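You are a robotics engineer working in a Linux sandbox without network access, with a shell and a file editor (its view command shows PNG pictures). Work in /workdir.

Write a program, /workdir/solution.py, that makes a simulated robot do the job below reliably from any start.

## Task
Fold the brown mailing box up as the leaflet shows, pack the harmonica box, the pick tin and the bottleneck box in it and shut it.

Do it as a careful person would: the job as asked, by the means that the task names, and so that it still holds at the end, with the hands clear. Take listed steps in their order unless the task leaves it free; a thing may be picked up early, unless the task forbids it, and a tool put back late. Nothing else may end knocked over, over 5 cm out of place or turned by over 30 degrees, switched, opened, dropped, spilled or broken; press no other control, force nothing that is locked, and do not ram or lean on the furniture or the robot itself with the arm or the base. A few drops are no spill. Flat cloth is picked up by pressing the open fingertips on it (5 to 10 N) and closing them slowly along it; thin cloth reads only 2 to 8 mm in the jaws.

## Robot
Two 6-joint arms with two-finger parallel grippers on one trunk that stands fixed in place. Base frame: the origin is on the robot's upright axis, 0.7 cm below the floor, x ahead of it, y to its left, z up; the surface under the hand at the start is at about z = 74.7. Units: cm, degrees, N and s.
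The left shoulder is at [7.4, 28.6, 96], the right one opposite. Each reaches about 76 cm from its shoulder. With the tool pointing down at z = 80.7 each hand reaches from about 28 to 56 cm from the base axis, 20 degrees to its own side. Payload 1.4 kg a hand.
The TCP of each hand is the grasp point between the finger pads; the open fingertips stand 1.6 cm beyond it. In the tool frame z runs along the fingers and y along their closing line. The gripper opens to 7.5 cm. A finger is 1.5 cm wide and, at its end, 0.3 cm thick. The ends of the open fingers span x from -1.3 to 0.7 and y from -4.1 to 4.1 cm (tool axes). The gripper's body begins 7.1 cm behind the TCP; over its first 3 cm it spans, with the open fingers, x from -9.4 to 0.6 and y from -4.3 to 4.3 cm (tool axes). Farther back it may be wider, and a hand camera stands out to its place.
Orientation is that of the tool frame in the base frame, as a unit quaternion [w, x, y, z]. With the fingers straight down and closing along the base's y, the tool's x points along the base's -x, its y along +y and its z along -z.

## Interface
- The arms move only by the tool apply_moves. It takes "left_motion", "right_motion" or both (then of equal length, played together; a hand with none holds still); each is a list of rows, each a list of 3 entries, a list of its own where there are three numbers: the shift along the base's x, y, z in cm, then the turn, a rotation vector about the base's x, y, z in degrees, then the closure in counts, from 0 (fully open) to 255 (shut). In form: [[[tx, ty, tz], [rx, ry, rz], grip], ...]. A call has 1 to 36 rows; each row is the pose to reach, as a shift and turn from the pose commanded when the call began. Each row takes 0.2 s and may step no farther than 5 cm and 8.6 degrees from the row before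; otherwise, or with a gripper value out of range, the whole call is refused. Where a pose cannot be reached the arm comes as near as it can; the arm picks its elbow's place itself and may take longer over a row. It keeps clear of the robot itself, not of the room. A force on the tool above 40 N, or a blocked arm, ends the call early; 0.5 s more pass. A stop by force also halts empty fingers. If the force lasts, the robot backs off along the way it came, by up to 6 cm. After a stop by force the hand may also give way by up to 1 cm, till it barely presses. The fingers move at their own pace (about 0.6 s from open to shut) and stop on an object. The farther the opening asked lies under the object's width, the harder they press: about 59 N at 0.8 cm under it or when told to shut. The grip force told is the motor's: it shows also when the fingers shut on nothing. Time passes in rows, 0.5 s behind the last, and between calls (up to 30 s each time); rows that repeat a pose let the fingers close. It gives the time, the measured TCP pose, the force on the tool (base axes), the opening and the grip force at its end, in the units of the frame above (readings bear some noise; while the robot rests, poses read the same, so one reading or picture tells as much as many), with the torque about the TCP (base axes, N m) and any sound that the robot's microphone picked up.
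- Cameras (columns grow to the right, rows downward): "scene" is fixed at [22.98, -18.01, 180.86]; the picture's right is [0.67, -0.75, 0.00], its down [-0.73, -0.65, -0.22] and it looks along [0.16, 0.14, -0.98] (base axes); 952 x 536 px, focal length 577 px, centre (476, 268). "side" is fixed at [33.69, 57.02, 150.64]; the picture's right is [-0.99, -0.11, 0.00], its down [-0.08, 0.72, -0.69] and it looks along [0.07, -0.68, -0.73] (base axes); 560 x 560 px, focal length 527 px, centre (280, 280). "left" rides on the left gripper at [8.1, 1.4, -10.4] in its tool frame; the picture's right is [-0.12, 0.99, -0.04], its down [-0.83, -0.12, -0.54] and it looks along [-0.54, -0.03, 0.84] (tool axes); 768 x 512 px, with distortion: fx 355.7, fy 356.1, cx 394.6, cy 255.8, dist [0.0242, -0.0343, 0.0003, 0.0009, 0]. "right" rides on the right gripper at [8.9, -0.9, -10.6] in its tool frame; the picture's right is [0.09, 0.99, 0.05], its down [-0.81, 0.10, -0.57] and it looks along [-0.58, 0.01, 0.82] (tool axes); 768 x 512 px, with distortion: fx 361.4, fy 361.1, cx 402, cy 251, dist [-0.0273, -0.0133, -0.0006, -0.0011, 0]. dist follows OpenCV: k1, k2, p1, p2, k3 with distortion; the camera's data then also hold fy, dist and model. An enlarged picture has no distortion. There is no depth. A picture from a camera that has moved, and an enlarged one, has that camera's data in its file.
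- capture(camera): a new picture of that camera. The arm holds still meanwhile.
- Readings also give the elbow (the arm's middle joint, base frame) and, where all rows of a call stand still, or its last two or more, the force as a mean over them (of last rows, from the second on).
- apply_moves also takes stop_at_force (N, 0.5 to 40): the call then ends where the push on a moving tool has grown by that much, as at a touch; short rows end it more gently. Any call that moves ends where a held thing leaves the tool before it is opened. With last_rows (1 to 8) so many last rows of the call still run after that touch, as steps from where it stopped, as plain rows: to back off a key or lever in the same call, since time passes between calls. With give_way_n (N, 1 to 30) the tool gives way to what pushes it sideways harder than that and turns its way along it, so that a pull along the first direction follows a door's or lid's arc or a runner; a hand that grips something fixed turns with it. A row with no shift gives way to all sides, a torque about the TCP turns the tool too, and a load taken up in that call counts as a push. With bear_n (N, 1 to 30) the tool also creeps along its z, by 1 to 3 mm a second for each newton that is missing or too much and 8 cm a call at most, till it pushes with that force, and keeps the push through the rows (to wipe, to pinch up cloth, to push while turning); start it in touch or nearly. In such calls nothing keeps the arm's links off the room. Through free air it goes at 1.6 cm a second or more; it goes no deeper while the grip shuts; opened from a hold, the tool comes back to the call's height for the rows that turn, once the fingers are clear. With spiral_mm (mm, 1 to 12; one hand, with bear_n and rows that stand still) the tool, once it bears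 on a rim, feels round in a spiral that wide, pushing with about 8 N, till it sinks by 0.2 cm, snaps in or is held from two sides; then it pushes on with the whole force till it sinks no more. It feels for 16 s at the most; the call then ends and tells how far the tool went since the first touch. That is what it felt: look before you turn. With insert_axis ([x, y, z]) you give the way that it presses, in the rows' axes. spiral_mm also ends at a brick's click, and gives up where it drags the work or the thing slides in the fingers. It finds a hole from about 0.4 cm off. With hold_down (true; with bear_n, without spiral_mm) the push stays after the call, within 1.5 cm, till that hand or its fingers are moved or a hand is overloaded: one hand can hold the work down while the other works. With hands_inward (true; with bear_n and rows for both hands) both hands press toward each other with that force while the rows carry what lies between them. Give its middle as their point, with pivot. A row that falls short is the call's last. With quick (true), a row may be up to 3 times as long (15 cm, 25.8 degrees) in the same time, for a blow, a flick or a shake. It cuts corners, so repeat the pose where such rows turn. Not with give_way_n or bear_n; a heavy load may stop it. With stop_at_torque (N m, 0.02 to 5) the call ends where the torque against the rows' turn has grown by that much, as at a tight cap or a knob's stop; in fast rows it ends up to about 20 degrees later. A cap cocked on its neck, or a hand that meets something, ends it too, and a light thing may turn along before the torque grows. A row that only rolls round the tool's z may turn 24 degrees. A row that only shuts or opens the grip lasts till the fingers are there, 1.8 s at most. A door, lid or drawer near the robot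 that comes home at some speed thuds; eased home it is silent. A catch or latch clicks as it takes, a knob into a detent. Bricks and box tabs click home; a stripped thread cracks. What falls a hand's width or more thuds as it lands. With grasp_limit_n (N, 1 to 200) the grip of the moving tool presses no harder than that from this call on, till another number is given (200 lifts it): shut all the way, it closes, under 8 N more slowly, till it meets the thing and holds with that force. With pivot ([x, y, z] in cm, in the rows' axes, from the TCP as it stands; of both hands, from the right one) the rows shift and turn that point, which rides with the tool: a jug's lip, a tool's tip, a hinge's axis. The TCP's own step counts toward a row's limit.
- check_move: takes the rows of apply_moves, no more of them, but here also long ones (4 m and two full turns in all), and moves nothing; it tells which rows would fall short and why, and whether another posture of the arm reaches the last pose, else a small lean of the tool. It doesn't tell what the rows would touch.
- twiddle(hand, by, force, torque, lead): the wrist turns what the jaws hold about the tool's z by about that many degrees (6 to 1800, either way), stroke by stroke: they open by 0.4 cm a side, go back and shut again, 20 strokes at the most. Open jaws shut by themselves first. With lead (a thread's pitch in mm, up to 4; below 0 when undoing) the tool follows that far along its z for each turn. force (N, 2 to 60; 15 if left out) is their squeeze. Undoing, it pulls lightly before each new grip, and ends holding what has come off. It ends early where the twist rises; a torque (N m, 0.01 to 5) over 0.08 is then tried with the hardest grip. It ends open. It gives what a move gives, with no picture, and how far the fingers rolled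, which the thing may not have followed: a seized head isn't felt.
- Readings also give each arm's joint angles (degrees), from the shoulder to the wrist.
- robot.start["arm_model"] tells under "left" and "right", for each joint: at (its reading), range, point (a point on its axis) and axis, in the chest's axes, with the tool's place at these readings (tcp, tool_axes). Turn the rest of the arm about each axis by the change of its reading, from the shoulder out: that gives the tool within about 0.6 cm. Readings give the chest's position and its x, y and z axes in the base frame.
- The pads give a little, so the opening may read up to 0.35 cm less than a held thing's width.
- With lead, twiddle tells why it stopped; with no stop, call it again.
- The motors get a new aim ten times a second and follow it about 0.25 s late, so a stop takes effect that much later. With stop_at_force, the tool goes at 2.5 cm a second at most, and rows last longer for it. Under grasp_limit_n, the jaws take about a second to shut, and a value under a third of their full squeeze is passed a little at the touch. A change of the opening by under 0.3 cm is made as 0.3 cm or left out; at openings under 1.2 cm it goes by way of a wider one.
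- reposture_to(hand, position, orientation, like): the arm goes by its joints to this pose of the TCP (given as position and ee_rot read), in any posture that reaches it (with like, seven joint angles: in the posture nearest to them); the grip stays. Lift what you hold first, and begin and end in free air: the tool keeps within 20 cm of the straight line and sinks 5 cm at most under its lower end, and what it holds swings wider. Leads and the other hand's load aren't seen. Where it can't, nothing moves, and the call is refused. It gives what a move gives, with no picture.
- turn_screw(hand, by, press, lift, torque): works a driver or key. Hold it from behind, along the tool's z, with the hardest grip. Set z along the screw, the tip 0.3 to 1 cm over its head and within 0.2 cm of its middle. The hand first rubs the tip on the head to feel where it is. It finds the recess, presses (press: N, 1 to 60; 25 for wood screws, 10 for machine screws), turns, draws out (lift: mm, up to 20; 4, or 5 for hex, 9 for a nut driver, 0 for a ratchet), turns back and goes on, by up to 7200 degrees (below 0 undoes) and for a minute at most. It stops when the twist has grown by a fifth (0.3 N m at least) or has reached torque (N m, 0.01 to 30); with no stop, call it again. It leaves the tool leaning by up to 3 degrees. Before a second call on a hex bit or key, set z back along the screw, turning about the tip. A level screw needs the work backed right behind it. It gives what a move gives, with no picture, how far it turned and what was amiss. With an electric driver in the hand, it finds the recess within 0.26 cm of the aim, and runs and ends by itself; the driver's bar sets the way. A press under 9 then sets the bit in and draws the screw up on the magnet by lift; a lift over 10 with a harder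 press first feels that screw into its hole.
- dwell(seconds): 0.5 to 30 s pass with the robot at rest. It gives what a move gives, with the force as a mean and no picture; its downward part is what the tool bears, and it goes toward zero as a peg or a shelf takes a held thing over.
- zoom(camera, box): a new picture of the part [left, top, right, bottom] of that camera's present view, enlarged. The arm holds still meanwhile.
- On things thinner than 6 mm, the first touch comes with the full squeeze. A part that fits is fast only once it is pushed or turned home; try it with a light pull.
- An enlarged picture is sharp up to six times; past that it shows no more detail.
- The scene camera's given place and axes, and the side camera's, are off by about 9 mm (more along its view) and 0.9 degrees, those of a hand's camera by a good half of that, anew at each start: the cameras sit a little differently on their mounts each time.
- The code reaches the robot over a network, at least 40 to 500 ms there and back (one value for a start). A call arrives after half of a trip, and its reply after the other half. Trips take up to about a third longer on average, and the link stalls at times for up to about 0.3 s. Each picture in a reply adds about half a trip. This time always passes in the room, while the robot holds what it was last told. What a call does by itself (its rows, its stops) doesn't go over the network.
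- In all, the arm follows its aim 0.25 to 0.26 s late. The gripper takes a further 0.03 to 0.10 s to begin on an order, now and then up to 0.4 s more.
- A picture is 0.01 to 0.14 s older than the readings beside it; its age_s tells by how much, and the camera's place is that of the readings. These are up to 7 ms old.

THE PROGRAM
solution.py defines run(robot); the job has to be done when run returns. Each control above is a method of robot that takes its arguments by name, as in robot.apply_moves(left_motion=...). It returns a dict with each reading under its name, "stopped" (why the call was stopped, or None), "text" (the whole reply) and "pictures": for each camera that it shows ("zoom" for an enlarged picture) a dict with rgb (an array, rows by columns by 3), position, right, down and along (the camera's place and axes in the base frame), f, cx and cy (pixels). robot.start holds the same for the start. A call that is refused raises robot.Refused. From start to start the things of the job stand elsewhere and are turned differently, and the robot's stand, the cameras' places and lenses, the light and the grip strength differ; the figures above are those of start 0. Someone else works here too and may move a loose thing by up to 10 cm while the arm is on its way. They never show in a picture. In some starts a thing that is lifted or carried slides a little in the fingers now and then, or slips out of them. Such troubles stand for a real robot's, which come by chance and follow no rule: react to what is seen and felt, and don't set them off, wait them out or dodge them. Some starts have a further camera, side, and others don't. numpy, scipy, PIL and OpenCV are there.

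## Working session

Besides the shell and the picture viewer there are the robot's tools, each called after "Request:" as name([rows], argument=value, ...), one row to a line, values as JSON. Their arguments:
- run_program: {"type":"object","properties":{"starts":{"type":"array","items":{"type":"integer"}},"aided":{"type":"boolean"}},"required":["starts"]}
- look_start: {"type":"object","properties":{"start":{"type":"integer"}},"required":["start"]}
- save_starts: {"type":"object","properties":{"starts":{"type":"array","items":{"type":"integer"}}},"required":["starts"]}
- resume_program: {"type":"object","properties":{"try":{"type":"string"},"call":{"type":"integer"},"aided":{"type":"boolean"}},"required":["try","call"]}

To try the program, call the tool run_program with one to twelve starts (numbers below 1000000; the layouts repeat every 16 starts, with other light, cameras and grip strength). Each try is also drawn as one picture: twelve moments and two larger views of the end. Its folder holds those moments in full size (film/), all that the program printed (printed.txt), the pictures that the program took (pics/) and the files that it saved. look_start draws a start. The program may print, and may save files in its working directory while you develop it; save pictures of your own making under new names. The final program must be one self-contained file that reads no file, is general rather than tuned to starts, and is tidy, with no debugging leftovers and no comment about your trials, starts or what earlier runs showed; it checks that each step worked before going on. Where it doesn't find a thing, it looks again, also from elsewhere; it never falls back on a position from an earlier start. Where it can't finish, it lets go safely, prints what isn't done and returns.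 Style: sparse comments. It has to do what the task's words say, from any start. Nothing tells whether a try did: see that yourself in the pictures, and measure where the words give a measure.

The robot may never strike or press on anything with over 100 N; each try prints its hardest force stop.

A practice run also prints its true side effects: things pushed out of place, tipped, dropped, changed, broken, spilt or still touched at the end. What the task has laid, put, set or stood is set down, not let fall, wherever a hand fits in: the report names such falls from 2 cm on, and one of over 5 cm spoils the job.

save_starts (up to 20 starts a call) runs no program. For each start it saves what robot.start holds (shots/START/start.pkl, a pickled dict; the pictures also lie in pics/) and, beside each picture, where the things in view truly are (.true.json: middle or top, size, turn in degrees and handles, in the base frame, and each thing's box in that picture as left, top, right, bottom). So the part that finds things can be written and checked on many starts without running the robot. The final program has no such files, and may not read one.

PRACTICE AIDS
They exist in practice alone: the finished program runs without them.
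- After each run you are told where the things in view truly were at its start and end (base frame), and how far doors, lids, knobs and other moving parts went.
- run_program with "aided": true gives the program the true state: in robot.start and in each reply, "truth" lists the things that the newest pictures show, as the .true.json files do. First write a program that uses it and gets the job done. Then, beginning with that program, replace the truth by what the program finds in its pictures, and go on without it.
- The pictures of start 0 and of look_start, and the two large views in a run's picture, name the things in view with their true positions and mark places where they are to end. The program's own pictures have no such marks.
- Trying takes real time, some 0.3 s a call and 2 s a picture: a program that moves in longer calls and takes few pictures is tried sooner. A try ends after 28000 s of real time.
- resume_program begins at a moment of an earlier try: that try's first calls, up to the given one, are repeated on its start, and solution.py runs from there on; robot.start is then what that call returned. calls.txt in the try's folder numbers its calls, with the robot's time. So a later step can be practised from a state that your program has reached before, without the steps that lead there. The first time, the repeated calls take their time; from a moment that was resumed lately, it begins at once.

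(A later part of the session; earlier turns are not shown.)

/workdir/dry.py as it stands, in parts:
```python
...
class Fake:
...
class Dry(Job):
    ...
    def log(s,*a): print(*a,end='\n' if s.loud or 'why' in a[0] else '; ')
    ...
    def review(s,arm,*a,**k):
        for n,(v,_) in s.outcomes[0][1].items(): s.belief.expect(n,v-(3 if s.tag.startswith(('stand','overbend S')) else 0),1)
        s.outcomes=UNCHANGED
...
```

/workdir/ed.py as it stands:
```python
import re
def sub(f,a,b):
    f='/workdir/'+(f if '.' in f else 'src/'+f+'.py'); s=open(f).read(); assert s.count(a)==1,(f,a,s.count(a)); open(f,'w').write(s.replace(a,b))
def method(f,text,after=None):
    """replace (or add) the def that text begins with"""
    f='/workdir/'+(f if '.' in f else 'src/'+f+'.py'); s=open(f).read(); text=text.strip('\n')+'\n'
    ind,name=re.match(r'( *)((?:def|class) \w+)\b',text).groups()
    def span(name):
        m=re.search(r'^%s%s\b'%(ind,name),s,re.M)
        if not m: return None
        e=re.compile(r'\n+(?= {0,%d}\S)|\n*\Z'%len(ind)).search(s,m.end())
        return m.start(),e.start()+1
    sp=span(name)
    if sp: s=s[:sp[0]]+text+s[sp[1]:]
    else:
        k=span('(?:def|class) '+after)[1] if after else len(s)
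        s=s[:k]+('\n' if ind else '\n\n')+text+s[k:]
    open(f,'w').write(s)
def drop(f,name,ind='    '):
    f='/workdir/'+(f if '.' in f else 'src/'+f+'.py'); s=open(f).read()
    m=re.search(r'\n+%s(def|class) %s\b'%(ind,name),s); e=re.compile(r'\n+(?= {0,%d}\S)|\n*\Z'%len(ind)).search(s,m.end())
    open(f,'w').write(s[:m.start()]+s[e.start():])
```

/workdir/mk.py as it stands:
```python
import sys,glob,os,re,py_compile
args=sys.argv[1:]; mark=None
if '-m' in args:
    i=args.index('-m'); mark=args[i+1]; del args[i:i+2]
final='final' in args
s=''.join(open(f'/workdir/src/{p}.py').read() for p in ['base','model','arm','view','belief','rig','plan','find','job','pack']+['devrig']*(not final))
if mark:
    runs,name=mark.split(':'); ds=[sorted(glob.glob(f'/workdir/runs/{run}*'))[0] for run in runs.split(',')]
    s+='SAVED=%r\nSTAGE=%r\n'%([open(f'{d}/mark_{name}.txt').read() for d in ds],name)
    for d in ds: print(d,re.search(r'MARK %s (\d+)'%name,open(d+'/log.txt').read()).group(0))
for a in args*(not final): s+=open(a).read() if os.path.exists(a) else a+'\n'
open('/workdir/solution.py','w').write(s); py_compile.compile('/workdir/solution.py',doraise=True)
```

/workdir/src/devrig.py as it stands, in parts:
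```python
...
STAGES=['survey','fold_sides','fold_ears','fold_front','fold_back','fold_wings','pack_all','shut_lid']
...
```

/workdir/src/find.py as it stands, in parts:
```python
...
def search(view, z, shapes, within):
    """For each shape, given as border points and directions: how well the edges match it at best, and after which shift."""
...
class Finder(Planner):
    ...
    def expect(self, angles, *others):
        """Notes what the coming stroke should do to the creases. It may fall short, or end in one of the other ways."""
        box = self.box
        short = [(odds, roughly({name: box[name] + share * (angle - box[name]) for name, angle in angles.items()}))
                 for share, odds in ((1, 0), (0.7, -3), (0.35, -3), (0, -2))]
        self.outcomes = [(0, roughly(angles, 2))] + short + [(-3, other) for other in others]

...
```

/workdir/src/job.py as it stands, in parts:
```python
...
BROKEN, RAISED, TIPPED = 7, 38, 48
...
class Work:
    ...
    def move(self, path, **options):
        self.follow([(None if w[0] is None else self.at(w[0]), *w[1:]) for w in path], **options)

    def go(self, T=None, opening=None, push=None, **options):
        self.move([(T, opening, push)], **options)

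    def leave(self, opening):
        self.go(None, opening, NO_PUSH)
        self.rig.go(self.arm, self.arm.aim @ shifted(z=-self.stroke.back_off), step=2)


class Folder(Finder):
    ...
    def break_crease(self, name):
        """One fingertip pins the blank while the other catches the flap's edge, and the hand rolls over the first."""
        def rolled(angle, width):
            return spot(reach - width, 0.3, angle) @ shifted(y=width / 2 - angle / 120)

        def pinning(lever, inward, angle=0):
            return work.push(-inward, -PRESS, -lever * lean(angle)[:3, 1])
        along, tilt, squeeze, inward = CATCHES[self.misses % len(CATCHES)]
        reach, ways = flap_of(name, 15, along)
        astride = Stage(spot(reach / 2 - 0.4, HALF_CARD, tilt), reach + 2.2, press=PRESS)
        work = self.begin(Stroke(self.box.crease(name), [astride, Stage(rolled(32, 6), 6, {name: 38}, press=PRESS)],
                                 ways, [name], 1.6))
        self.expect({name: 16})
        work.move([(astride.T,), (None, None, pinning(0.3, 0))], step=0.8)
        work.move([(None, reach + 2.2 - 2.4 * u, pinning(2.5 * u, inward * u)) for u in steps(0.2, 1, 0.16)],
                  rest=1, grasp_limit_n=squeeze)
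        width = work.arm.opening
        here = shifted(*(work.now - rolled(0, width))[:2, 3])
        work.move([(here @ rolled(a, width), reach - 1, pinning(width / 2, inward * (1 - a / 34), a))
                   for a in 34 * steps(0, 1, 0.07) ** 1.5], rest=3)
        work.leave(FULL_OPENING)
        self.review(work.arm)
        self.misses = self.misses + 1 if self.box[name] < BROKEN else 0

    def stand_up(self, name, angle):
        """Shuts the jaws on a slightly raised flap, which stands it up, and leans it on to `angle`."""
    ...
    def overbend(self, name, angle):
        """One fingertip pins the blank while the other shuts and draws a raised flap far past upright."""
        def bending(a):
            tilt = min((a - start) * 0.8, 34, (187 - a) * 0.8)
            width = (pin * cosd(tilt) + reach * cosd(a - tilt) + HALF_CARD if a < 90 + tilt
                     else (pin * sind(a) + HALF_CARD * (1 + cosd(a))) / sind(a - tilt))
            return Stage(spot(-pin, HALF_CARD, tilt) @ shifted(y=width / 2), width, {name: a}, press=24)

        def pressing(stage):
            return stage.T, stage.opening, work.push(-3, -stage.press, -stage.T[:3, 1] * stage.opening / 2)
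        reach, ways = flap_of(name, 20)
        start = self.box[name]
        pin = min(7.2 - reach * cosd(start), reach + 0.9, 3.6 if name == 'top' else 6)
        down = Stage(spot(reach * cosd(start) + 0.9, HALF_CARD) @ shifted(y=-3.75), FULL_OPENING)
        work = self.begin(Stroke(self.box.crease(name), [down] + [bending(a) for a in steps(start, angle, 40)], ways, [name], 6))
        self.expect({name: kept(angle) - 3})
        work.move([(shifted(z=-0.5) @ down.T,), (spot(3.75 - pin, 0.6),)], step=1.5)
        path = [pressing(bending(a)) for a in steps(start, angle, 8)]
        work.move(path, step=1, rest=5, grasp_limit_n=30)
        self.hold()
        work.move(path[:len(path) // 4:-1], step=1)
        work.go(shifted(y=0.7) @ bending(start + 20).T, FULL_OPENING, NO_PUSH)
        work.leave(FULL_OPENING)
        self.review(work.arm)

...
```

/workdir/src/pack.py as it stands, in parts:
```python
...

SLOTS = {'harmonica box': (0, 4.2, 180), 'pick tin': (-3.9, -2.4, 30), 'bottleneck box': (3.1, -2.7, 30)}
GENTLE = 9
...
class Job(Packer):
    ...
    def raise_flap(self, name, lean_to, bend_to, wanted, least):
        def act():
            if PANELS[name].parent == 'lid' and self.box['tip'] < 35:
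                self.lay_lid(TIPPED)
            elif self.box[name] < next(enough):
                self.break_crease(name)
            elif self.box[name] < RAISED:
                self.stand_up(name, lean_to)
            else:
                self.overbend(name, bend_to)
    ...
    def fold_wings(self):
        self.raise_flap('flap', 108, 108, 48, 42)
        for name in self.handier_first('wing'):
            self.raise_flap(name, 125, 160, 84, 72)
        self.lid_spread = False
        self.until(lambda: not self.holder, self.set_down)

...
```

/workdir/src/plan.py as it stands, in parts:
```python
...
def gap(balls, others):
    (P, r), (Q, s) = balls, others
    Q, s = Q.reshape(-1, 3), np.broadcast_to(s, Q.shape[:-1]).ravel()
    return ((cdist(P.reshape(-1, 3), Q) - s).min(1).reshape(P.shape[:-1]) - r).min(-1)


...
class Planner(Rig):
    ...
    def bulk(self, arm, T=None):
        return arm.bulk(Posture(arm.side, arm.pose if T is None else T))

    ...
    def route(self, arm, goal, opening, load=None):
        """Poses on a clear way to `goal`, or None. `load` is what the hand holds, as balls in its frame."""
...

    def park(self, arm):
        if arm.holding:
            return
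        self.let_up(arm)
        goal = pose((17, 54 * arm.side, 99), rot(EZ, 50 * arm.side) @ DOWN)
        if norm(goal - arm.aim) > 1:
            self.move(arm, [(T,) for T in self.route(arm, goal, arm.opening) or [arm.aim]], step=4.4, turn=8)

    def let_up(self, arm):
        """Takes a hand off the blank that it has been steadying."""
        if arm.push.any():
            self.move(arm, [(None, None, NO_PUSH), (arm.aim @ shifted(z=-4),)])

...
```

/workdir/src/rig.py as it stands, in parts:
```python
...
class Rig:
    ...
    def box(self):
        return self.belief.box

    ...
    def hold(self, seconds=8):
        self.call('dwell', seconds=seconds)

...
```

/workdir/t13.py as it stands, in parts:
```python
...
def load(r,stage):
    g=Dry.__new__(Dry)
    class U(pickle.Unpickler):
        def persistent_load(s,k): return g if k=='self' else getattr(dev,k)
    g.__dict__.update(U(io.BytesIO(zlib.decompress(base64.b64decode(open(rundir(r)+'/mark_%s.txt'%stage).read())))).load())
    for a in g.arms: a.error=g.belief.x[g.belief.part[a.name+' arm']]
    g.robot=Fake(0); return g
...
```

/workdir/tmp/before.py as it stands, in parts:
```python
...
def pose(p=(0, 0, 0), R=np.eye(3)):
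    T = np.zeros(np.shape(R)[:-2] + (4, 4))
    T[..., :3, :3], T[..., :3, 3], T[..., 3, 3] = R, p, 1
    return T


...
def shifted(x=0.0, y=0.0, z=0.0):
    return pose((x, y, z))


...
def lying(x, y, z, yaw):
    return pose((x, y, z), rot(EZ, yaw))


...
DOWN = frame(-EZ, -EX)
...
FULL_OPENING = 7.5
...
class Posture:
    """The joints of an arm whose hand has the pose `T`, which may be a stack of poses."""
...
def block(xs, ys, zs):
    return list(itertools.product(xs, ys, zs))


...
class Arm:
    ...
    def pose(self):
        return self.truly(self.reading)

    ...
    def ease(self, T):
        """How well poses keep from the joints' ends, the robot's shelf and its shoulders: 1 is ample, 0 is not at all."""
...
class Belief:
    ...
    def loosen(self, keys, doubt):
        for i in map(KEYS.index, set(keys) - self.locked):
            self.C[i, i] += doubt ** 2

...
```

```bash
cd /workdir && cat dev.py | head -20; cat > t25.py <<'E'
from dev import *
import json,glob,re
seen={}
for f in glob.glob('/workdir/runs/*/pics/000_scene.json')+glob.glob('/workdir/shots/*/pics/000_scene.json'):
    m=re.search(r'runs/\d+_start(\d+)/|shots/(\d+)/',f)
    if not m: continue
    seen[int(m.group(1) or m.group(2))]=json.load(open(f))['position']
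st=pickle.load(open('/workdir/shots/0/start.pkl','rb'))
arms=[Arm(n,st) for n in('left','right')]
out=[]
for k,eye in seen.items():
    sight=np.linspace(block((20,35,50),(-25,0,25),[74]),[eye]*9,30)
    for arm in arms:
        s=arm.side
        goals=np.array([lying(6,30*s,99,a*s)@pose((25.5,7*s,0),DOWN) for a in (50,70,90)])
        g=gap(arm.bulk(Posture(s,goals)),(sight,0))
        out.append((g[0],k,arm.name,np.round(eye),g))
print(goals[:,:3,3], arm.ease(goals), Posture(s,goals).q)
for o in sorted(out,key=lambda o:o[0])[:20]: print(o[1:])
E
python3 mk.py >/dev/null; ./py t25.py
```

```text
import sys,os; sys.path.insert(0,'/workdir')
from tools import *
for f in ['base','model','arm','view','belief','rig','plan','find','job','pack','devrig']:
    if os.path.exists(f'/workdir/src/{f}.py'): exec(compile(open(f'/workdir/src/{f}.py').read(),f'/workdir/src/{f}.py','exec'))
[[ 17.03 -54.03  99.  ]
 [  8.14 -56.36  99.  ]
 [ -1.   -55.5   99.  ]] [0.31 0.31 0.31] [[ -63.28    7.31   90.8    81.89   -0.    -13.28]
 [ -83.28    7.31   90.8    81.89   -0.    -13.28]
 [-103.28    7.31   90.8    81.89   -0.    -13.28]]
(3279, 'left', array([ 23.,  71., 131.]), array([-2.57,  8.35, 11.85]))
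(87, 'right', array([ 10., -41., 206.]), array([4.24, 6.03, 7.68]))
(5, 'left', array([ 15.,  44., 211.]), array([6.12, 7.97, 9.71]))
(80, 'left', array([ 27.,  53., 156.]), array([ 7.04, 11.79, 12.86]))
(1720, 'right', array([ 21., -34., 173.]), array([ 8.69, 10.4 , 11.39]))
(1600, 'left', array([  4.,  17., 212.]), array([ 8.78,  9.7 , 10.43]))
(1634, 'left', array([ 15.,  26., 208.]), array([ 9.22, 10.31, 11.19]))
(1790, 'right', array([ 18., -25., 173.]), array([ 9.77, 10.81, 11.7 ]))
(1651, 'right', array([  1.,  -9., 210.]), array([ 9.8 , 10.66, 11.29]))
(3336, 'left', array([ 10.,  15., 210.]), array([10.11, 11.06, 11.83]))
(46, 'left', array([ 15.,  16., 213.]), array([10.64, 11.64, 12.46]))
(99, 'right', array([ 25., -33., 176.]), array([10.7 , 11.77, 12.77]))
(3259, 'right', array([ 24., -28., 174.]), array([11.03, 12.1 , 13.06]))
(14, 'right', array([ 20., -19., 175.]), array([11.26, 12.27, 13.12]))
(1756, 'left', array([ 29.,  32., 210.]), array([11.54, 12.61, 13.57]))
(75, 'right', array([ 20., -18., 176.]), array([11.58, 12.59, 13.43]))
(17, 'right', array([ 28., -28., 178.]), array([12.08, 13.14, 14.1 ]))
(0, 'right', array([ 23., -18., 181.]), array([12.11, 13.14, 14.  ]))
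(1702, 'right', array([ 33., -37., 178.]), array([12.32, 13.4 , 14.42]))
(68, 'left', array([ 26.,  21., 180.]), array([12.35, 13.39, 14.29]))
```

View /workdir/runs/101_start3279/pics/000_scene.png

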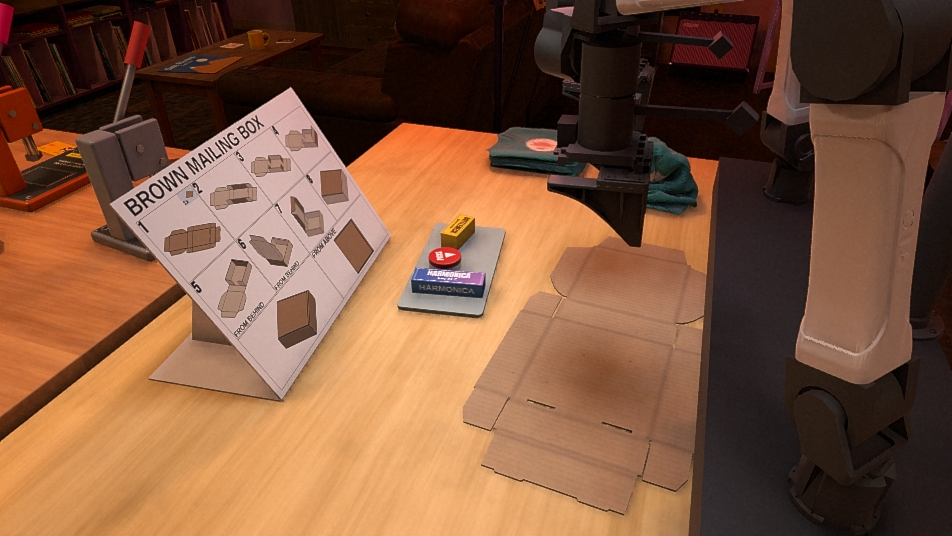

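```bash
cd /workdir && cat > e.py <<'E'
from ed import *
method('plan','''
    def park(self, arm):
        """Takes a free hand to the robot's side, out of the scene camera's sight."""
        if arm.holding:
            return
        self.let_up(arm)
        goals = np.array([lying(6, 30 * arm.side, 99, swing * arm.side) @ pose((25.5, 7 * arm.side, 0), DOWN) for swing in (50, 70, 90)])
        sight = np.linspace(block((20, 35, 50), (-25, 0, 25), [74]), self.fixed['scene'].p0, 30)
        goal = goals[np.argmax(np.minimum(gap(self.bulk(arm, goals), (sight, 0)), 3))]
        if norm(goal - arm.aim) > 1:
            self.move(arm, [(T,) for T in self.route(arm, goal, arm.opening) or [arm.aim]], step=4.4, turn=8)
''')
sub('pack',"'pick tin': (-3.9, -2.4, 30), 'bottleneck box': (3.1, -2.7, 30)","'pick tin': (-4.1, -2.4, 30), 'bottleneck box': (3.25, -2.7, 30)")
E
./py e.py; awk '{ if (length($0)>m) m=length($0) } END {print m}' src/{base,model,arm,view,belief,rig,plan,find,job,pack}.py; cat lint.py; ./lg 103 | tail -60
```

```text
138
import ast,re,collections
s=open('/workdir/solution.py').read(); t=ast.parse(s)
use=collections.Counter()
for n in ast.walk(t):
    if isinstance(n,ast.Name) and isinstance(n.ctx,ast.Load): use[n.id]+=1
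    if isinstance(n,ast.Attribute) and isinstance(n.ctx,ast.Load): use[n.attr]+=1
for n in ast.walk(t):
    names=[]
    if isinstance(n,(ast.FunctionDef,ast.ClassDef)): names=[n.name]
    if isinstance(n,(ast.Import,ast.ImportFrom)): names=[(a.asname or a.name) for a in n.names]
    if isinstance(n,ast.Name) and isinstance(n.ctx,ast.Store): names=[n.id]
    if isinstance(n,ast.Attribute) and isinstance(n.ctx,ast.Store): names=[n.attr]
    for k in names:
        if not use[k] and k not in('_','run','__init__'): print('unused',k,n.lineno)
for f in ast.walk(t):
    if isinstance(f,ast.FunctionDef):
        loads={n.id for n in ast.walk(f) if isinstance(n,ast.Name) and isinstance(n.ctx,ast.Load)}
        for k in {a.arg for a in f.args.args}|{n.id for n in ast.walk(f) if isinstance(n,ast.Name) and isinstance(n.ctx,ast.Store)}:
            if k not in loads and k not in('_','self'): print('unused local',f.name,k)
print('longest',sorted((len(l) for l in s.split('\n')))[-8:], sum(len(l)>140 for l in s.split('\n')))
print([l for l in s.split('\n') if re.search(r'open\(|environ|truth|pickle|print\(',l)])
print([l.strip() for l in s.split('\n') if '#' in l and '----' not in l])
runs/103_start3259sed: can't read runs/103_start3259/log.txt: No such file or directory
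```

```bash
cd /workdir && ./lg 104 | tail -30; grep -h "overbend W" runs/100*/log.txt runs/098*/log.txt | sed -E 's/ [FB]E[+-]=[-0-9()]*//g; s/ERR\([^)]*\) //' | cut -c1-90
```

```text
runs/104_start3259
cameras scene side
[31] : box 39.3 4.6 172 S-=89 S+=92 FE-=90 FE+=90 BE-=89 BE+=89 F=90 T=80 I=99 B=35 W-=93 W+=83 FL=30
   !! [72] tuck the left forearm leant on something, up to 5 N
[88] shut: box 40.4 6.6 169 BE+=90(-1) B=43 L=20(13) W-=75(90) W+=80 FL=-6
   !! [121] tuck the left wrist leant on something, up to 5 N
   !! [124] tuck the left wrist leant on something, up to 4 N
[137] shut: box 41.6 8.7 167 BE+=90(-1) B=41 W-=75(88)
   set shut 0.45 right
   !! [178] tuck the left wrist leant on something, up to 5 N
[194] shut: box 43.2 10.9 163 S+=89 BE+=90(-1) W-=75(85) W+=78
   set shut 0.27 right
[201] shut: B=34 L=18 W-=75(85) FL=-3
[252] shut: BE+=90(-1) B=32
[259] shut: box 44.4 14.7 161 BE+=90(-1)
   MISHAP shut the box has moved
[275] shut: BE+=90(-1) B=21
TROUBLE shut Trouble('the lid stays open')
[364] overbend W-: W-=96
[430] overbend W+: W+=89
   set overbend W+ 0.27 right
   !! [384] overbend W+ right hand  row 3 (row 3: the arm would meet the other arm; short 
[387] overbend W+: W+=86
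[427] overbend W-: W-=97
[396] overbend W-: W-=96
[465] overbend W+: W+=92
[324] overbend W-: W-=96
[370] overbend W+: W+=90
[377] overbend W-: W-=92
[448] overbend W+: W+=94
   [427] overbend W- sc+si+ri 0.40
[427] overbend W-: B=47(61) W-=91
[480] overbend W+: W+=88
[377] overbend W-: W-=92
[411] overbend W+: W+=85
[417] overbend W-: W-=95
[469] overbend W+: W+=89
[487] overbend W-: W-=94
[537] overbend W+: W+=85
[359] overbend W-: W-=95
[423] overbend W+: W+=92
[346] overbend W-: W-=97
[391] overbend W+: W+=89
[418] overbend W-: L=-0 W-=91
[527] overbend W+: W+=96
```

```bash
cd /workdir && grep -l "overbend W+: W+=85" runs/100*/log.txt; for r in $(grep -l "overbend W+: W+=85" runs/100*/log.txt); do d=$(dirname $r); grep "overbend W" $d/long.txt | sed -E 's/ERR\([^)]*\) //' | cut -c1-150; echo; done
```

```text
(no output)
```

```bash
cd /workdir && for r in $(grep -l "overbend W+:.*W+=85" runs/100*/log.txt); do d=$(dirname $r); echo $d; grep "overbend W" $d/long.txt | sed -E 's/ERR\([^)]*\) //' | cut -c1-150; echo; done
```

```text
runs/100_start147
[366] overbend W-:  | L[-8.8 4.3 8.4] F[0 0 3] w0.2 | R[-7.4 24.4 5.7] F[3 -1 -1] w7.5
[368] overbend W-:  | L[-8.8 4.4 8.4] F[2 -3 4] w0.2 | R[-7.4 24.4 5.9] F[-0 -0 -1] w7.5
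[369] overbend W-:  | L[-8.8 4.4 8.4] F[1 -3 2] w0.2 | R[-6.9 22.3 0.8] F[-2 0 0] w7.5
[370] overbend W-: W-=155 | L[-8.8 4.4 8.4] F[2 -2 2] w0.2 | R[-4.4 22.7 0.6] F[-3 -3 20] w2.8
[372] overbend W-: W-=92 | L[-8.8 4.4 8.4] F[4 -4 1] w0.2 | R[-6.0 22.5 1.4] F[-4 -1 21] w6.3
[373] overbend W-:  | L[-8.8 4.4 8.4] F[2 -2 3] w0.2 | R[-7.2 22.4 1.5] F[-3 -0 -1] w7.5
[374] overbend W-:  | L[-8.8 4.4 8.4] F[1 -3 3] w0.2 | R[-7.2 22.3 1.5] F[1 0 1] w7.5
[375] overbend W-:  | L[-8.8 4.4 8.4] F[3 -5 2] w0.2 | R[-5.6 24.5 6.5] F[-6 -0 -3] w7.5
[400] overbend W+:  | L[-8.7 4.4 8.4] F[2 -3 1] w0.2 | R[7.4 24.5 6.3] F[-0 -0 -0] w7.5
[402] overbend W+:  | L[-8.7 4.4 8.4] F[2 -3 1] w0.2 | R[7.2 24.4 6.2] F[3 -0 1] w7.5
[403] overbend W+:  | L[-8.7 4.4 8.4] F[1 -2 2] w0.2 | R[7.0 24.5 0.8] F[2 -1 1] w7.5
[404] overbend W+: W+=143 | L[-8.7 4.4 8.4] F[1 -3 1] w0.2 | R[5.3 24.8 0.9] F[-1 -0 22] w2.7
[406] overbend W+: W+=85 | L[-8.7 4.4 8.4] F[0 -3 1] w0.2 | R[6.7 24.9 1.8] F[-2 -1 25] w6.0
[407] overbend W+:  | L[-8.7 4.4 8.4] F[0 -2 5] w0.2 | R[7.6 24.6 1.5] F[-2 -0 0] w7.5
[408] overbend W+:  | L[-8.7 4.4 8.4] F[1 -2 5] w0.2 | R[7.6 24.6 1.5] F[-3 2 2] w7.5
[409] overbend W+:  | L[-8.7 4.3 8.4] F[1 -3 4] w0.2 | R[5.6 24.6 6.7] F[0 0 -3] w7.5

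runs/100_start1651
[475] overbend W-:  | L[-8.6 4.3 8.3] F[1 0 3] w0.2 | R[-7.2 29.4 6.5] F[6 5 2] w7.5
[477] overbend W-:  | L[-8.6 4.3 8.3] F[2 -1 2] w0.2 | R[-7.3 29.4 6.3] F[2 0 0] w7.5
[478] overbend W-:  | L[-8.6 4.3 8.3] F[-0 -1 2] w0.2 | R[-6.9 28.5 0.8] F[-1 -1 -2] w7.5
[479] overbend W-: W-=156 | L[-8.6 4.3 8.3] F[1 -1 1] w0.2 | R[-4.1 28.7 0.7] F[-1 -2 23] w2.8
[481] overbend W-: W-=97 | L[-8.6 4.3 8.3] F[1 -0 1] w0.2 | R[-5.6 28.6 1.4] F[-0 -0 22] w6.2
[482] overbend W-: W-=94 | L[-8.6 4.3 8.3] F[1 -1 4] w0.2 | R[-7.6 27.9 2.7] F[5 3 3] w7.5
[483] overbend W-:  | L[-8.6 4.3 8.3] F[1 -1 4] w0.2 | R[-7.3 28.2 1.8] F[2 0 1] w7.5
[484] overbend W-:  | L[-8.6 4.3 8.3] F[1 -2 3] w0.2 | R[-5.7 29.4 6.8] F[-1 -1 -1] w7.5
[526] overbend W+:  | L[-8.4 4.4 8.5] F[1 -2 3] w0.2 | R[7.0 24.3 6.5] F[1 -1 1] w7.5
[528] overbend W+:  | L[-8.4 4.4 8.5] F[2 -3 2] w0.2 | R[6.9 24.3 0.9] F[2 -0 2] w7.5
[529] overbend W+: W+=143 | L[-8.4 4.4 8.5] F[0 -3 1] w0.2 | R[5.3 24.8 0.8] F[1 -1 22] w2.7
[531] overbend W+: W+=85 | L[-8.4 4.4 8.5] F[0 -2 3] w0.2 | R[6.7 24.9 1.6] F[-2 0 22] w6.0
[532] overbend W+:  | L[-8.4 4.4 8.5] F[2 -3 5] w0.2 | R[7.7 24.4 1.5] F[-1 1 1] w7.5
[533] overbend W+:  | L[-8.4 4.4 8.5] F[1 -3 4] w0.2 | R[7.6 24.4 1.4] F[-1 -0 -0] w7.5
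[534] overbend W+:  | L[-8.4 4.4 8.5] F[1 -3 4] w0.2 | R[5.5 24.5 6.8] F[-0 0 -2] w7.5
```

```bash
cd /workdir && grep -H -E "(break_crease|stand_up|overbend) W[+-]:.*FL=|(lay_lid|pack|carry)[^:]*:.*FL=" runs/09[0-9]*/log.txt runs/10*/log.txt | sed -E 's/ [FB]E[+-]=[-0-9()]*//g; s/ERR\([^)]*\) //; s/runs.//; s/.log.txt//' | cut -c1-110; echo; grep -h "stand_up FL:" runs/09[0-9]*/log.txt runs/10*/log.txt | grep -o "FL=[0-9()]*" | tr '\n' ' '; ls -d runs/09[0-9]*/log.txt runs/10*/log.txt | wc -l
```

```text
093_start65:[391] break_crease W+: W+=14 FL=48(56)
095_start83:[482] break_crease W+: W+=17 FL=52

FL=55 FL=55 FL=55 FL=55 FL=52 FL=55 FL=55 FL=56 FL=55 FL=55 FL=55 FL=55 FL=54 FL=56 FL=55 FL=55 FL=55 FL=55 FL=56 FL=55 FL=54 FL=55 FL=56 FL=55 FL=55 FL=55 FL=55 FL=56 FL=55 FL=56 FL=55 FL=56 FL=56 FL=56 FL=56 49
```

```bash
cd /workdir && ls tmp/*leaf* exp/*leaf* pics/ 2>/dev/null | head; ls *.md *.txt 2>/dev/null; ls runs | head -5; ls runs/001*/pics | head -30
```

```text
pics/:
002_start5
004_start1
005_start4
006_start4
007_start10ls: cannot access 'runs/001*/pics': No such file or directory
```

```bash
cd /workdir && python3 - <<'E'
import cv2
im=cv2.imread('runs/101_start3279/pics/000_scene.png')
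import numpy as np
src=np.float32([[110,205],[292,88],[392,236],[281,398]]); dst=np.float32([[0,0],[1000,0],[1000,640],[0,640]])
cv2.imwrite('tmp/v.png',cv2.warpPerspective(im,cv2.getPerspectiveTransform(src,dst),(1000,640),flags=cv2.INTER_CUBIC))
E
ls runs/002_start5/pics | head -20
```

```text
000_left.json
000_left.png
000_right.json
000_right.png
000_scene.json
000_scene.png
000_side.json
000_side.png
001_zoom.json
001_zoom.png
002_zoom.json
002_zoom.png
003_zoom.json
003_zoom.png
004_zoom.json
004_zoom.png
005_zoom.json
005_zoom.png
006_zoom.json
006_zoom.png
```

View /workdir/tmp/v.png

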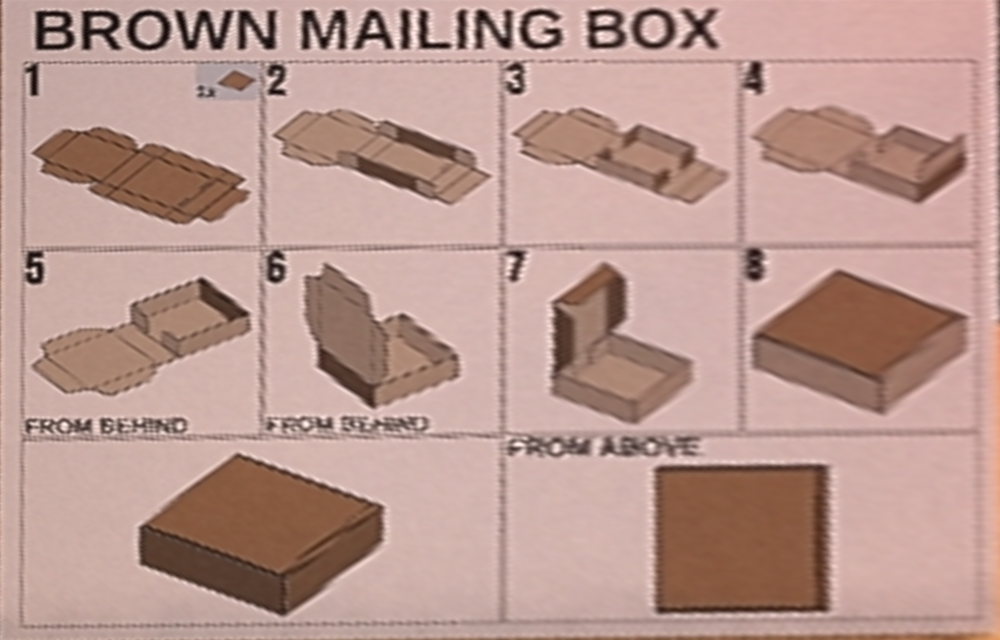

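```bash
cd /workdir && cat > e.py <<'E'
from ed import *
sub('job','''        work.move(path, step=1, rest=5, grasp_limit_n=30)
        self.hold()
''','''        work.move(path, step=1, rest=5, grasp_limit_n=30)
        if 'wing' in name:
            pin = np.clip(-(work.now @ shifted(y=-work.arm.opening / 2))[1, 3], pin - 1.3, pin)
            work.go(None, bending(angle).opening, rest=2)
        self.hold()
''')
sub('job','''        work.leave(FULL_OPENING)
        self.review(work.arm)
        self.misses =''','''        work.leave(FULL_OPENING)
        if 'wing' in name:
            self.belief.loosen(['flap'], 12)
        self.review(work.arm)
        self.misses =''')
sub('pack','''            self.raise_flap(name, 125, 160, 84, 72)
''','''            self.raise_flap(name, 125, 160, 86, 72)
        self.raise_flap('flap', 108, 108, 44, RAISED)
''')
E
./py e.py; cat > t26.py <<'E'
from dry import *
class D(Dry):
    def raise_flap(s,name,a,b,wanted,least):
        if wanted==44: s.belief.expect('flap',FL,1); s.log('REFLAP')
        super().raise_flap(name,a,b,wanted,least)
        if wanted==44: s.log('FL %.0f'%s.box['flap'])
FL=int(sys.argv[1])
for k in sys.argv[2:]:
    print('==',k,end=': '); g=D(Fake(int(k)))
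    try:
        for n in STAGES[:6]: getattr(g,n)()
    except Trouble as e: pass
    print(flush=True)
E
nproc; (for k in $(seq 0 15); do echo 30 $k; echo 42 $k; done) | xargs -P 8 -L1 sh -c './py t26.py $0 $1 2>&1 | sed "s/at .*REFLAP/$0/"' | sort -n -k2 | cut -c1-200
```

```text
2
== 0: cameras scene side; 30; FL 55; fold_wings->41,6,176H; 
== 0: cameras scene side; 42; FL 61; fold_wings->41,6,176H; 
== 1: cameras scene side; 30; FL 55; fold_wings->39,6,173H; 
== 1: cameras scene side; 42; overbend FL->43,12,163H; FL 61; fold_wings->39,6,173H; 
== 2: cameras scene side; 30; FL 55; fold_wings->39,6,-175H; 
== 2: cameras scene side; 42; overbend FL->39,12,-185H; LOW overbend FL 0.16; FL 61; 
== 3: cameras scene side; 30; FL 55; 
== 3: cameras scene side; 42; REGRIP; change_hold->33,-9,1; overbend FL->29,0,-19H; FL 61; fold_wings->33,-3,1H; 
== 4: cameras scene side; 30; FL 55; 
== 4: cameras scene side; 42; overbend FL->45,-6,15H; FL 61; fold_wings->41,-6,5H; 
== 5: cameras scene side; 30; FL 55; 
== 5: cameras scene side; 42; overbend FL->34,-7,8H; LOW overbend FL 0.17; FL 61; fold_wings->36,-7,8H; 
== 6: cameras scene side; 30; FL 55; fold_wings->40,5,177H; 
== 6: cameras scene side; 42; overbend FL->46,11,157H; LOW overbend FL 0.18; FL 61; fold_wings->42,8,167H; 
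== 7: cameras scene side; 30; FL 55; fold_wings->41,4,180H; 
== 7: cameras scene side; 42; overbend FL->41,7,170H; LOW overbend FL 0.16; FL 61; fold_wings->41,4,180H; 
== 8: cameras scene side; 30; FL 55; fold_wings->38,6,169H; 
== 8: cameras scene side; 42; overbend FL->40,6,169H; REGRIP; LOW overbend FL 0.11; FL 61; fold_wings->38,9,169H; 
== 9: cameras scene side; 30; FL 55; 
== 9: cameras scene side; 42; overbend FL->44,9,-186H; LOW overbend FL 0.14; FL 61; 
== 10: cameras scene side; 30; FL 55; fold_wings->41,2,174H; 
== 10: cameras scene side; 42; overbend FL->47,-1,144H; FL 61; fold_wings->41,5,174H; 
== 11: cameras scene side; 30; FL 55; 
== 11: cameras scene side; 42; overbend FL->37,4,-189H; LOW overbend FL 0.18; FL 61; fold_wings->39,4,-189H; 
== 12: cameras scene side; 30; FL 55; fold_wings->40,-6,-1H; 
== 12: cameras scene side; 42; overbend FL->42,-6,9H; LOW overbend FL 0.15; FL 61; fold_wings->40,-6,-1H; 
== 13: cameras scene side; 30; FL 55; 
== 13: cameras scene side; 42; overbend FL->41,5,170H; LOW overbend FL 0.15; FL 61; 
== 14: cameras scene side; 30; FL 55; fold_wings->41,3,167H; 
== 14: cameras scene side; 42; overbend FL->41,6,167H; LOW overbend FL 0.16; FL 61; fold_wings->39,6,167H; 
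== 15: cameras scene side; 30; FL 55; 
== 15: cameras scene side; 42; overbend FL->37,5,176H; LOW overbend FL 0.14; FL 61; 
```

```bash
cd /workdir && cat > e.py <<'E'
from ed import *
sub('pack','''            elif self.box[name] < RAISED:
                self.stand_up''','''            elif self.box[name] < RAISED or bend_to == lean_to:
                self.stand_up''')
E
./py e.py; (for k in $(seq 0 15); do echo 42 $k; done) | xargs -P 2 -L1 sh -c './py t26.py $0 $1 2>&1 | sed "s/cameras.*REFLAP/$0/"' | sort -n -k2 | cut -c1-200;  seq 0 15 | xargs -P 2 -n1 sh -c './py dry.py $0 2>&1 | sed "s/cameras scene side; //"' | sort -n -k2 | cut -c1-330
```

```text
== 0: 42; FL 55; fold_wings->41,6,176H; 
== 1: 42; FL 55; fold_wings->39,6,173H; 
== 2: 42; FL 55; fold_wings->39,6,-175H; 
== 3: 42; FL 55; 
== 4: 42; FL 55; 
== 5: 42; FL 55; 
== 6: 42; FL 55; fold_wings->40,5,177H; 
== 7: 42; FL 55; fold_wings->41,4,180H; 
== 8: 42; FL 55; fold_wings->38,6,169H; 
== 9: 42; FL 55; 
== 10: 42; FL 55; fold_wings->41,2,174H; 
== 11: 42; FL 55; 
== 12: 42; FL 55; fold_wings->40,-6,-1H; 
== 13: 42; FL 55; 
== 14: 42; FL 55; fold_wings->41,3,167H; 
== 15: 42; FL 55; 
== 0: at 35,9,156; fold_ear BE+->41,9,166; fold_ear BE-->35,6,176; break_crease W+->41,12,176H; fold_wings->41,6,176H; harm r t10 1.00; pick r t30 0.44; pack_all->41,6,166; bott r t16 0.70; t=650 cpu=16
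== 1: at 27,15,173; overbend S-->35,6,173; break_crease S+->37,6,163; fold_ear BE+->35,-3,183; raise_back->35,6,173H; break_crease W+->35,12,183H; LOW break_crease W+ 0.14; fold_wings->39,6,173H; harm l t32 1.00; pick r t40 0.84; bott r t23 1.00; t=645 cpu=19
== 2: at 33,21,-165; break_crease S+->39,9,-175; fold_ear BE-->33,9,-175; lift_back->37,9,-175; raise_back->37,18,-175H; break_crease W+->39,15,-175H; fold_wings->39,6,-175H; harm l t32 1.00; pick l t46 0.28; DRAG bott 0.99 a-24; bott r t23 0.86; shut->41,6,-175; t=666 cpu=27
== 3: at 27,21,-179; overbend S-->31,9,-189; break_crease S+->33,15,-199; fold_ear BE+->41,30,-209; roll_front->33,9,-189; break_crease FL->33,15,-189H; LOW break_crease FL 0.18; overbend W-->35,21,-189H; REGRIP; carry 33,-6,11->33,-6,11; change_hold->33,-6,11; LOW break_crease W+ 0.16; overbend W+->33,-6,1H; harm r t16 1.00; pi
== 4: at 43,6,-5; lift_back->41,-3,-5; harm r t20 1.00; pick r t15 0.67; bott r t10 1.00; t=586 cpu=11
== 5: at 46,26,28; fold_ear FE+->38,-1,-12; lift_back->36,-7,8; overbend W+->36,-7,-2H; break_crease W-->36,-7,-12H; overbend W-->36,-7,-2H; harm l t40 0.33; pick r t40 0.58; bott r t30 1.00; t=639 cpu=26
== 6: at 42,11,147; fold_ear FE-->40,5,167; break_crease W+->40,11,187H; fold_wings->40,5,177H; pick r t40 0.81; bott r t30 1.00; HOOK harm 1.00 a-50; harm r t51 0.20; t=634 cpu=26
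== 7: at 37,19,170; fold_ear BE+->39,4,180; raise_back->39,13,170H; break_crease W+->41,13,180H; fold_wings->41,4,180H; harm l t41 0.92; pick l t46 0.16; bott r t41 0.35; t=611 cpu=17
== 8: at 30,9,169; break_crease S+->38,6,169; break_crease W+->38,27,189H; overbend W+->38,6,179H; fold_wings->38,6,169H; harm r t32 0.85; pick r t30 0.76; bott r t20 1.00; t=611 cpu=14
== 9: at 40,15,-166; break_crease S+->44,6,-176; fold_ear BE-->40,3,-186; break_crease FL->38,6,-176H; break_crease W+->42,15,-176H; overbend W+->40,6,-176H; bott l t51 0.14; DRAG harm 0.53 a24; harm l t30 0.82; DRAG pick 0.59 a-12; pick l t40 0.38; t=655 cpu=40
== 10: at 39,14,164; fold_ear BE-->39,5,174; break_crease W+->41,2,184H; fold_wings->41,2,174H; harm r t30 0.71; pick r t30 0.60; bott r t51 0.26; t=601 cpu=26
== 11: at 25,19,-179; overbend S-->35,4,-179; break_crease S+->39,4,-189; raise_back->35,10,-189H; overbend W-->39,7,-189H; break_crease W+->35,1,-169H; LOW break_crease W+ 0.17; overbend W+->37,4,-179H; harm l t32 0.43; pick l t40 0.58; bott l t30 1.00; t=652 cpu=20
== 12: at 48,6,9; break_crease S+->40,-3,-1; fold_ear BE-->40,-6,-1; break_crease W-->40,-6,-11H; overbend W-->42,-6,-1H; fold_wings->40,-6,-1H; harm r t50 0.24; pick r t46 0.28; bott r t51 0.30; t=634 cpu=20
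== 13: at 41,11,160; break_crease S-->39,5,180; fold_ear BE-->37,5,180; break_crease W+->45,2,180H; overbend W+->41,5,180H; DRAG bott 0.67 a-12; bott r t40 0.84; DRAG harm 0.84 a-24; harm r t50 0.16; HOOK pick 0.48 a-56; pick r t46 0.28; t=687 cpu=51
== 14: at 41,12,137; fold_ear FE-->41,6,177; fold_ear BE-->39,3,177; raise_back->41,6,187H; overbend W+->41,6,177H; fold_wings->41,3,167H; harm r t41 0.63; pick r t40 0.43; HOOK bott 0.95 a-50; bott r t41 0.54; t=680 cpu=32
== 15: at 29,8,176; break_crease S+->37,2,166; fold_ear BE+->35,-1,186; raise_back->37,2,176H; break_crease W+->37,5,186H; harm l t32 0.88; pick r t30 0.51; bott r t23 0.86; t=622 cpu=16
```

```bash
cd /workdir && python3 mk.py && df -h . | tail -1
```

```text
/dev/vda        252G   20G   62G  25% /
```

Request:
run_program(starts=[3259,3279,3390,80,179,187,203,169,173,177,181,172], aided=true)

```text
start 3259: the program ran to its end; ended at 1148 s after 642 calls; force stops 1, the hardest at 40 N; side effects: none; picture: runs/105_start3259/film.png
truly, at the start (base frame, cm): brown mailing box middle [25.0, 19.3, 74.4], turned -179.0 degrees; harmonica box middle [56.7, 9.6, 76.5], turned 158.0 degrees; brown mailing box inside top [25.0, 19.1, 74.5], turned -179.0 degrees; pick tin middle [55.8, 4.0, 76.3], turned -140.0 degrees; bottleneck box middle [52.3, -3.9, 76.8], turned 149.0 degrees; teal band t-shirt middle [31.3, -43.9, 77.4], its own corners (two of the hem, then the upper outer ends) [[23.5, -45.3, 74.4], [30.6, -43.6, 74.4], [37.4, -53.1, 74.4], [25.0, -36.9, 74.4]], the middle of its top edge [39.9, -45.1, 74.7], 20% lying open; brown mailing box front wall middle [24.7, 31.0, 74.4], turned to -0.0 degrees (shut 90.0, open 0.0); brown mailing box left front ear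 middle [35.9, 31.3, 74.4], turned to -0.0 degrees (shut 90.0, open 0.0); brown mailing box wall top middle [24.6, 33.9, 74.4], turned to -0.0 degrees (shut 90.0, open 0.0); brown mailing box left side middle [36.2, 19.6, 74.4], turned to 0.0 degrees (shut 90.0, open 0.0); brown mailing box inner wall middle [24.6, 36.7, 74.4], turned to 0.0 degrees (shut 90.0, open 0.0); brown mailing box right side middle [13.8, 19.0, 74.4], turned to 0.0 degrees (shut 90.0, open 0.0); brown mailing box back wall middle [25.3, 7.6, 74.4], turned to -0.0 degrees (shut 90.0, open 0.0); brown mailing box left back ear middle [36.5, 7.9, 74.4], turned to 0.0 degrees (shut 90.0, open 0.0); brown mailing box right back ear middle [14.1, 7.3, 74.4], turned to 0.0 degrees (shut 90.0, open 0.0); folded teal t-shirt middle [56.8, -41.1, 77.2]
truly, at the end (base frame, cm): brown mailing box middle [38.1, 5.2, 74.4], turned 175.0 degrees; harmonica box middle [37.4, 1.5, 75.9], turned 175.0 degrees; brown mailing box inside top [38.1, 5.0, 74.5], turned 175.0 degrees; pick tin middle [41.9, 7.5, 75.7], turned -175.0 degrees; bottleneck box middle [34.7, 8.5, 76.1], turned 85.0 degrees; teal band t-shirt middle [31.3, -43.9, 77.4], its own corners (two of the hem, then the upper outer ends) [[23.5, -45.3, 74.4], [30.6, -43.6, 74.4], [37.4, -53.1, 74.4], [25.0, -36.9, 74.4]], the middle of its top edge [39.9, -45.1, 74.7], 21% lying open
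truly, parts that move: brown mailing box front wall turns from 90 (shut) to 0 (open) degrees: -0 at the start, -0 to 93.2 on the way, 89.5 at the end; brown mailing box left front ear turns from 90 (shut) to 0 (open) degrees: -0 at the start, -20 to 131.4 on the way, 89.6 at the end; brown mailing box wall top turns from 90 (shut) to 0 (open) degrees: -0 at the start, -0 to 97.4 on the way, 80.6 at the end; brown mailing box left side turns from 90 (shut) to 0 (open) degrees: 0 at the start, 0 to 143.3 on the way, 89.6 at the end; brown mailing box inner wall turns from 90 (shut) to 0 (open) degrees: 0 at the start, 0 to 109 on the way, 98.5 at the end; brown mailing box right side turns from 90 (shut) to 0 (open) degrees: 0 at the start, 0 to 141.9 on the way, 91.5 at the end; brown mailing box back wall turns from 90 (shut) to 0 (open) degrees: -0 at the start, -2.5 to 90.5 on the way, 87.7 at the end; brown mailing box left back ear turns from 90 (shut) to 0 (open) degrees: 0 at the start, -19.9 to 152.9 on the way, 89.8 at the end

start 3279: the program ran to its end; ended at 1125 s after 601 calls; force stops 1, the hardest at 40 N; side effects: none; picture: runs/105_start3279/film.png
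truly, at the start (base frame, cm): brown mailing box middle [28.7, 8.4, 74.3], turned 176.0 degrees; harmonica box middle [53.8, -2.1, 76.3], turned -169.0 degrees; brown mailing box inside top [28.7, 8.2, 74.4], turned 176.0 degrees; pick tin middle [56.7, -7.8, 76.2], turned -61.0 degrees; bottleneck box middle [57.7, -16.8, 76.6], turned 84.0 degrees; brown mailing box right side middle [17.5, 9.2, 74.3], turned to 0.0 degrees (shut 90.0, open 0.0); brown mailing box lid middle [27.1, -14.5, 74.3], turned to 0.0 degrees (shut 90.0, open 0.0); brown mailing box back wall middle [27.9, -3.3, 74.3], turned to -0.0 degrees (shut 90.0, open 0.0); brown mailing box left lid wing middle [37.2, -15.5, 74.3], turned to 0.0 degrees (shut 90.0, open 0.0); brown mailing box front wall middle [29.5, 20.1, 74.3], turned to -0.0 degrees (shut 90.0, open 0.0); brown mailing box left side middle [39.9, 7.6, 74.3], turned to 0.0 degrees (shut 90.0, open 0.0); brown mailing box right back ear middle [16.7, -2.5, 74.3], turned to 0.0 degrees (shut 90.0, open 0.0); brown mailing box lid flap middle [26.3, -25.2, 74.3], turned to 0.0 degrees (shut 90.0, open 0.0); brown mailing box right front ear middle [18.4, 20.9, 74.3], turned to -0.0 degrees (shut 90.0, open 0.0); brown mailing box wall top middle [29.7, 23.0, 74.3], turned to -0.0 degrees (shut 90.0, open 0.0); brown mailing box right lid wing middle [16.9, -14.1, 74.3], turned to 0.0 degrees (shut 90.0, open 0.0)
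truly, at the end (base frame, cm): brown mailing box middle [35.8, 3.5, 74.3], turned -178.0 degrees; harmonica box middle [31.3, 5.0, 75.7], turned 92.0 degrees; brown mailing box inside top [35.8, 3.4, 74.4], turned -178.0 degrees; pick tin middle [38.2, -0.6, 75.6], turned -118.0 degrees; bottleneck box middle [38.0, 6.9, 76.0], turned 93.0 degrees; teal band t-shirt middle [28.4, -49.9, 77.3], its own corners (two of the hem, then the upper outer ends) [[20.5, -50.4, 74.3], [27.7, -49.5, 74.3], [33.4, -59.7, 74.2], [22.9, -42.2, 74.2]], the middle of its top edge [36.8, -52.1, 74.6], 20% lying open; folded teal t-shirt middle [54.2, -58.8, 77.1]; folded teal t-shirt middle [53.6, -58.2, 75.1]
truly, parts that move: brown mailing box right side turns from 90 (shut) to 0 (open) degrees: 0 at the start, 0 to 137.5 on the way, 89.6 at the end; brown mailing box lid turns from 90 (shut) to 0 (open) degrees: 0 at the start, -1.2 to 94.5 on the way, 94.5 at the end; brown mailing box back wall turns from 90 (shut) to 0 (open) degrees: -0 at the start, -2.5 to 90.5 on the way, 87.7 at the end; brown mailing box left lid wing turns from 90 (shut) to 0 (open) degrees: 0 at the start, 0 to 158.2 on the way, 93.8 at the end; brown mailing box front wall turns from 90 (shut) to 0 (open) degrees: -0 at the start, -0 to 93.7 on the way, 89.5 at the end; brown mailing box left side turns from 90 (shut) to 0 (open) degrees: 0 at the start, 0 to 141.1 on the way, 89.6 at the end; brown mailing box right back ear turns from 90 (shut) to 0 (open) degrees: 0 at the start, -6 to 150.8 on the way, 89.9 at the end; brown mailing box lid flap turns from 90 (shut) to 0 (open) degrees: 0 at the start, 0 to 106.7 on the way, 85.3 at the end

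start 3390: the program ran to its end; ended at 1191 s after 556 calls; force stops 0; side effects: none; picture: runs/105_start3390/film.png
truly, at the start (base frame, cm): brown mailing box middle [41.0, 12.0, 74.0], turned 137.0 degrees; harmonica box middle [60.7, -1.0, 76.1], turned 42.0 degrees; brown mailing box inside top [40.9, 11.9, 74.2], turned 137.0 degrees; pick tin middle [64.0, -6.7, 75.9], turned -154.0 degrees; bottleneck box middle [70.3, -10.8, 76.3], turned -91.0 degrees; brown mailing box right side middle [32.9, 19.7, 74.0], turned to 0.0 degrees (shut 90.0, open 0.0); brown mailing box right front ear middle [41.0, 28.3, 74.0], turned to -0.0 degrees (shut 90.0, open 0.0); brown mailing box right back ear middle [24.9, 11.2, 74.0], turned to 0.0 degrees (shut 90.0, open 0.0); teal band t-shirt middle [43.1, -50.0, 77.0], its own corners (two of the hem, then the upper outer ends) [[35.3, -51.2, 74.0], [42.4, -49.7, 74.0], [49.0, -59.3, 74.0], [37.0, -42.9, 74.0]], the middle of its top edge [51.7, -51.5, 74.4], 20% lying open; brown mailing box front wall middle [49.1, 20.5, 74.0], turned to -0.0 degrees (shut 90.0, open 0.0); brown mailing box back wall middle [33.0, 3.5, 74.0], turned to -0.0 degrees (shut 90.0, open 0.0); brown mailing box wall top middle [51.1, 22.6, 74.0], turned to -0.0 degrees (shut 90.0, open 0.0); brown mailing box inner wall middle [53.0, 24.7, 74.0], turned to 0.0 degrees (shut 90.0, open 0.0); brown mailing box left side middle [49.2, 4.3, 74.0], turned to -0.0 degrees (shut 90.0, open 0.0); brown mailing box left front ear middle [57.2, 12.9, 74.0], turned to -0.0 degrees (shut 90.0, open 0.0); brown mailing box right lid wing middle [17.6, 2.1, 74.0], turned to 0.0 degrees (shut 90.0, open 0.0)
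truly, at the end (base frame, cm): brown mailing box middle [41.1, 3.6, 74.0], turned 174.0 degrees; harmonica box middle [45.7, 3.7, 75.5], turned 84.0 degrees; brown mailing box inside top [41.1, 3.5, 74.2], turned 174.0 degrees; pick tin middle [38.6, -0.2, 75.2], turned 137.0 degrees; bottleneck box middle [39.9, 7.5, 75.6], turned -155.0 degrees; teal band t-shirt middle [43.1, -50.0, 77.0], its own corners (two of the hem, then the upper outer ends) [[35.3, -51.2, 74.0], [42.4, -49.7, 74.0], [49.0, -59.3, 74.0], [37.0, -42.9, 74.0]], the middle of its top edge [51.7, -51.5, 74.4], 20% lying open
truly, parts that move: brown mailing box right side turns from 90 (shut) to 0 (open) degrees: 0 at the start, 0 to 141.1 on the way, 89.6 at the end; brown mailing box right front ear turns from 90 (shut) to 0 (open) degrees: -0 at the start, -13.6 to 131.2 on the way, 89.6 at the end; brown mailing box right back ear turns from 90 (shut) to 0 (open) degrees: 0 at the start, -13.6 to 150.5 on the way, 89.8 at the end; brown mailing box front wall turns from 90 (shut) to 0 (open) degrees: -0 at the start, -0 to 93.2 on the way, 89.5 at the end; brown mailing box back wall turns from 90 (shut) to 0 (open) degrees: -0 at the start, -2.5 to 90.5 on the way, 87.7 at the end; brown mailing box wall top turns from 90 (shut) to 0 (open) degrees: -0 at the start, -0 to 97.4 on the way, 80.5 at the end; brown mailing box inner wall turns from 90 (shut) to 0 (open) degrees: 0 at the start, 0 to 106.1 on the way, 98.6 at the end; brown mailing box left side turns from 90 (shut) to 0 (open) degrees: -0 at the start, -0 to 146.1 on the way, 89.6 at the end

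start 80: the program ran to its end; ended at 1210 s after 624 calls; force stops 2, the hardest at 40 N; side effects: none; picture: runs/105_start80/film.png
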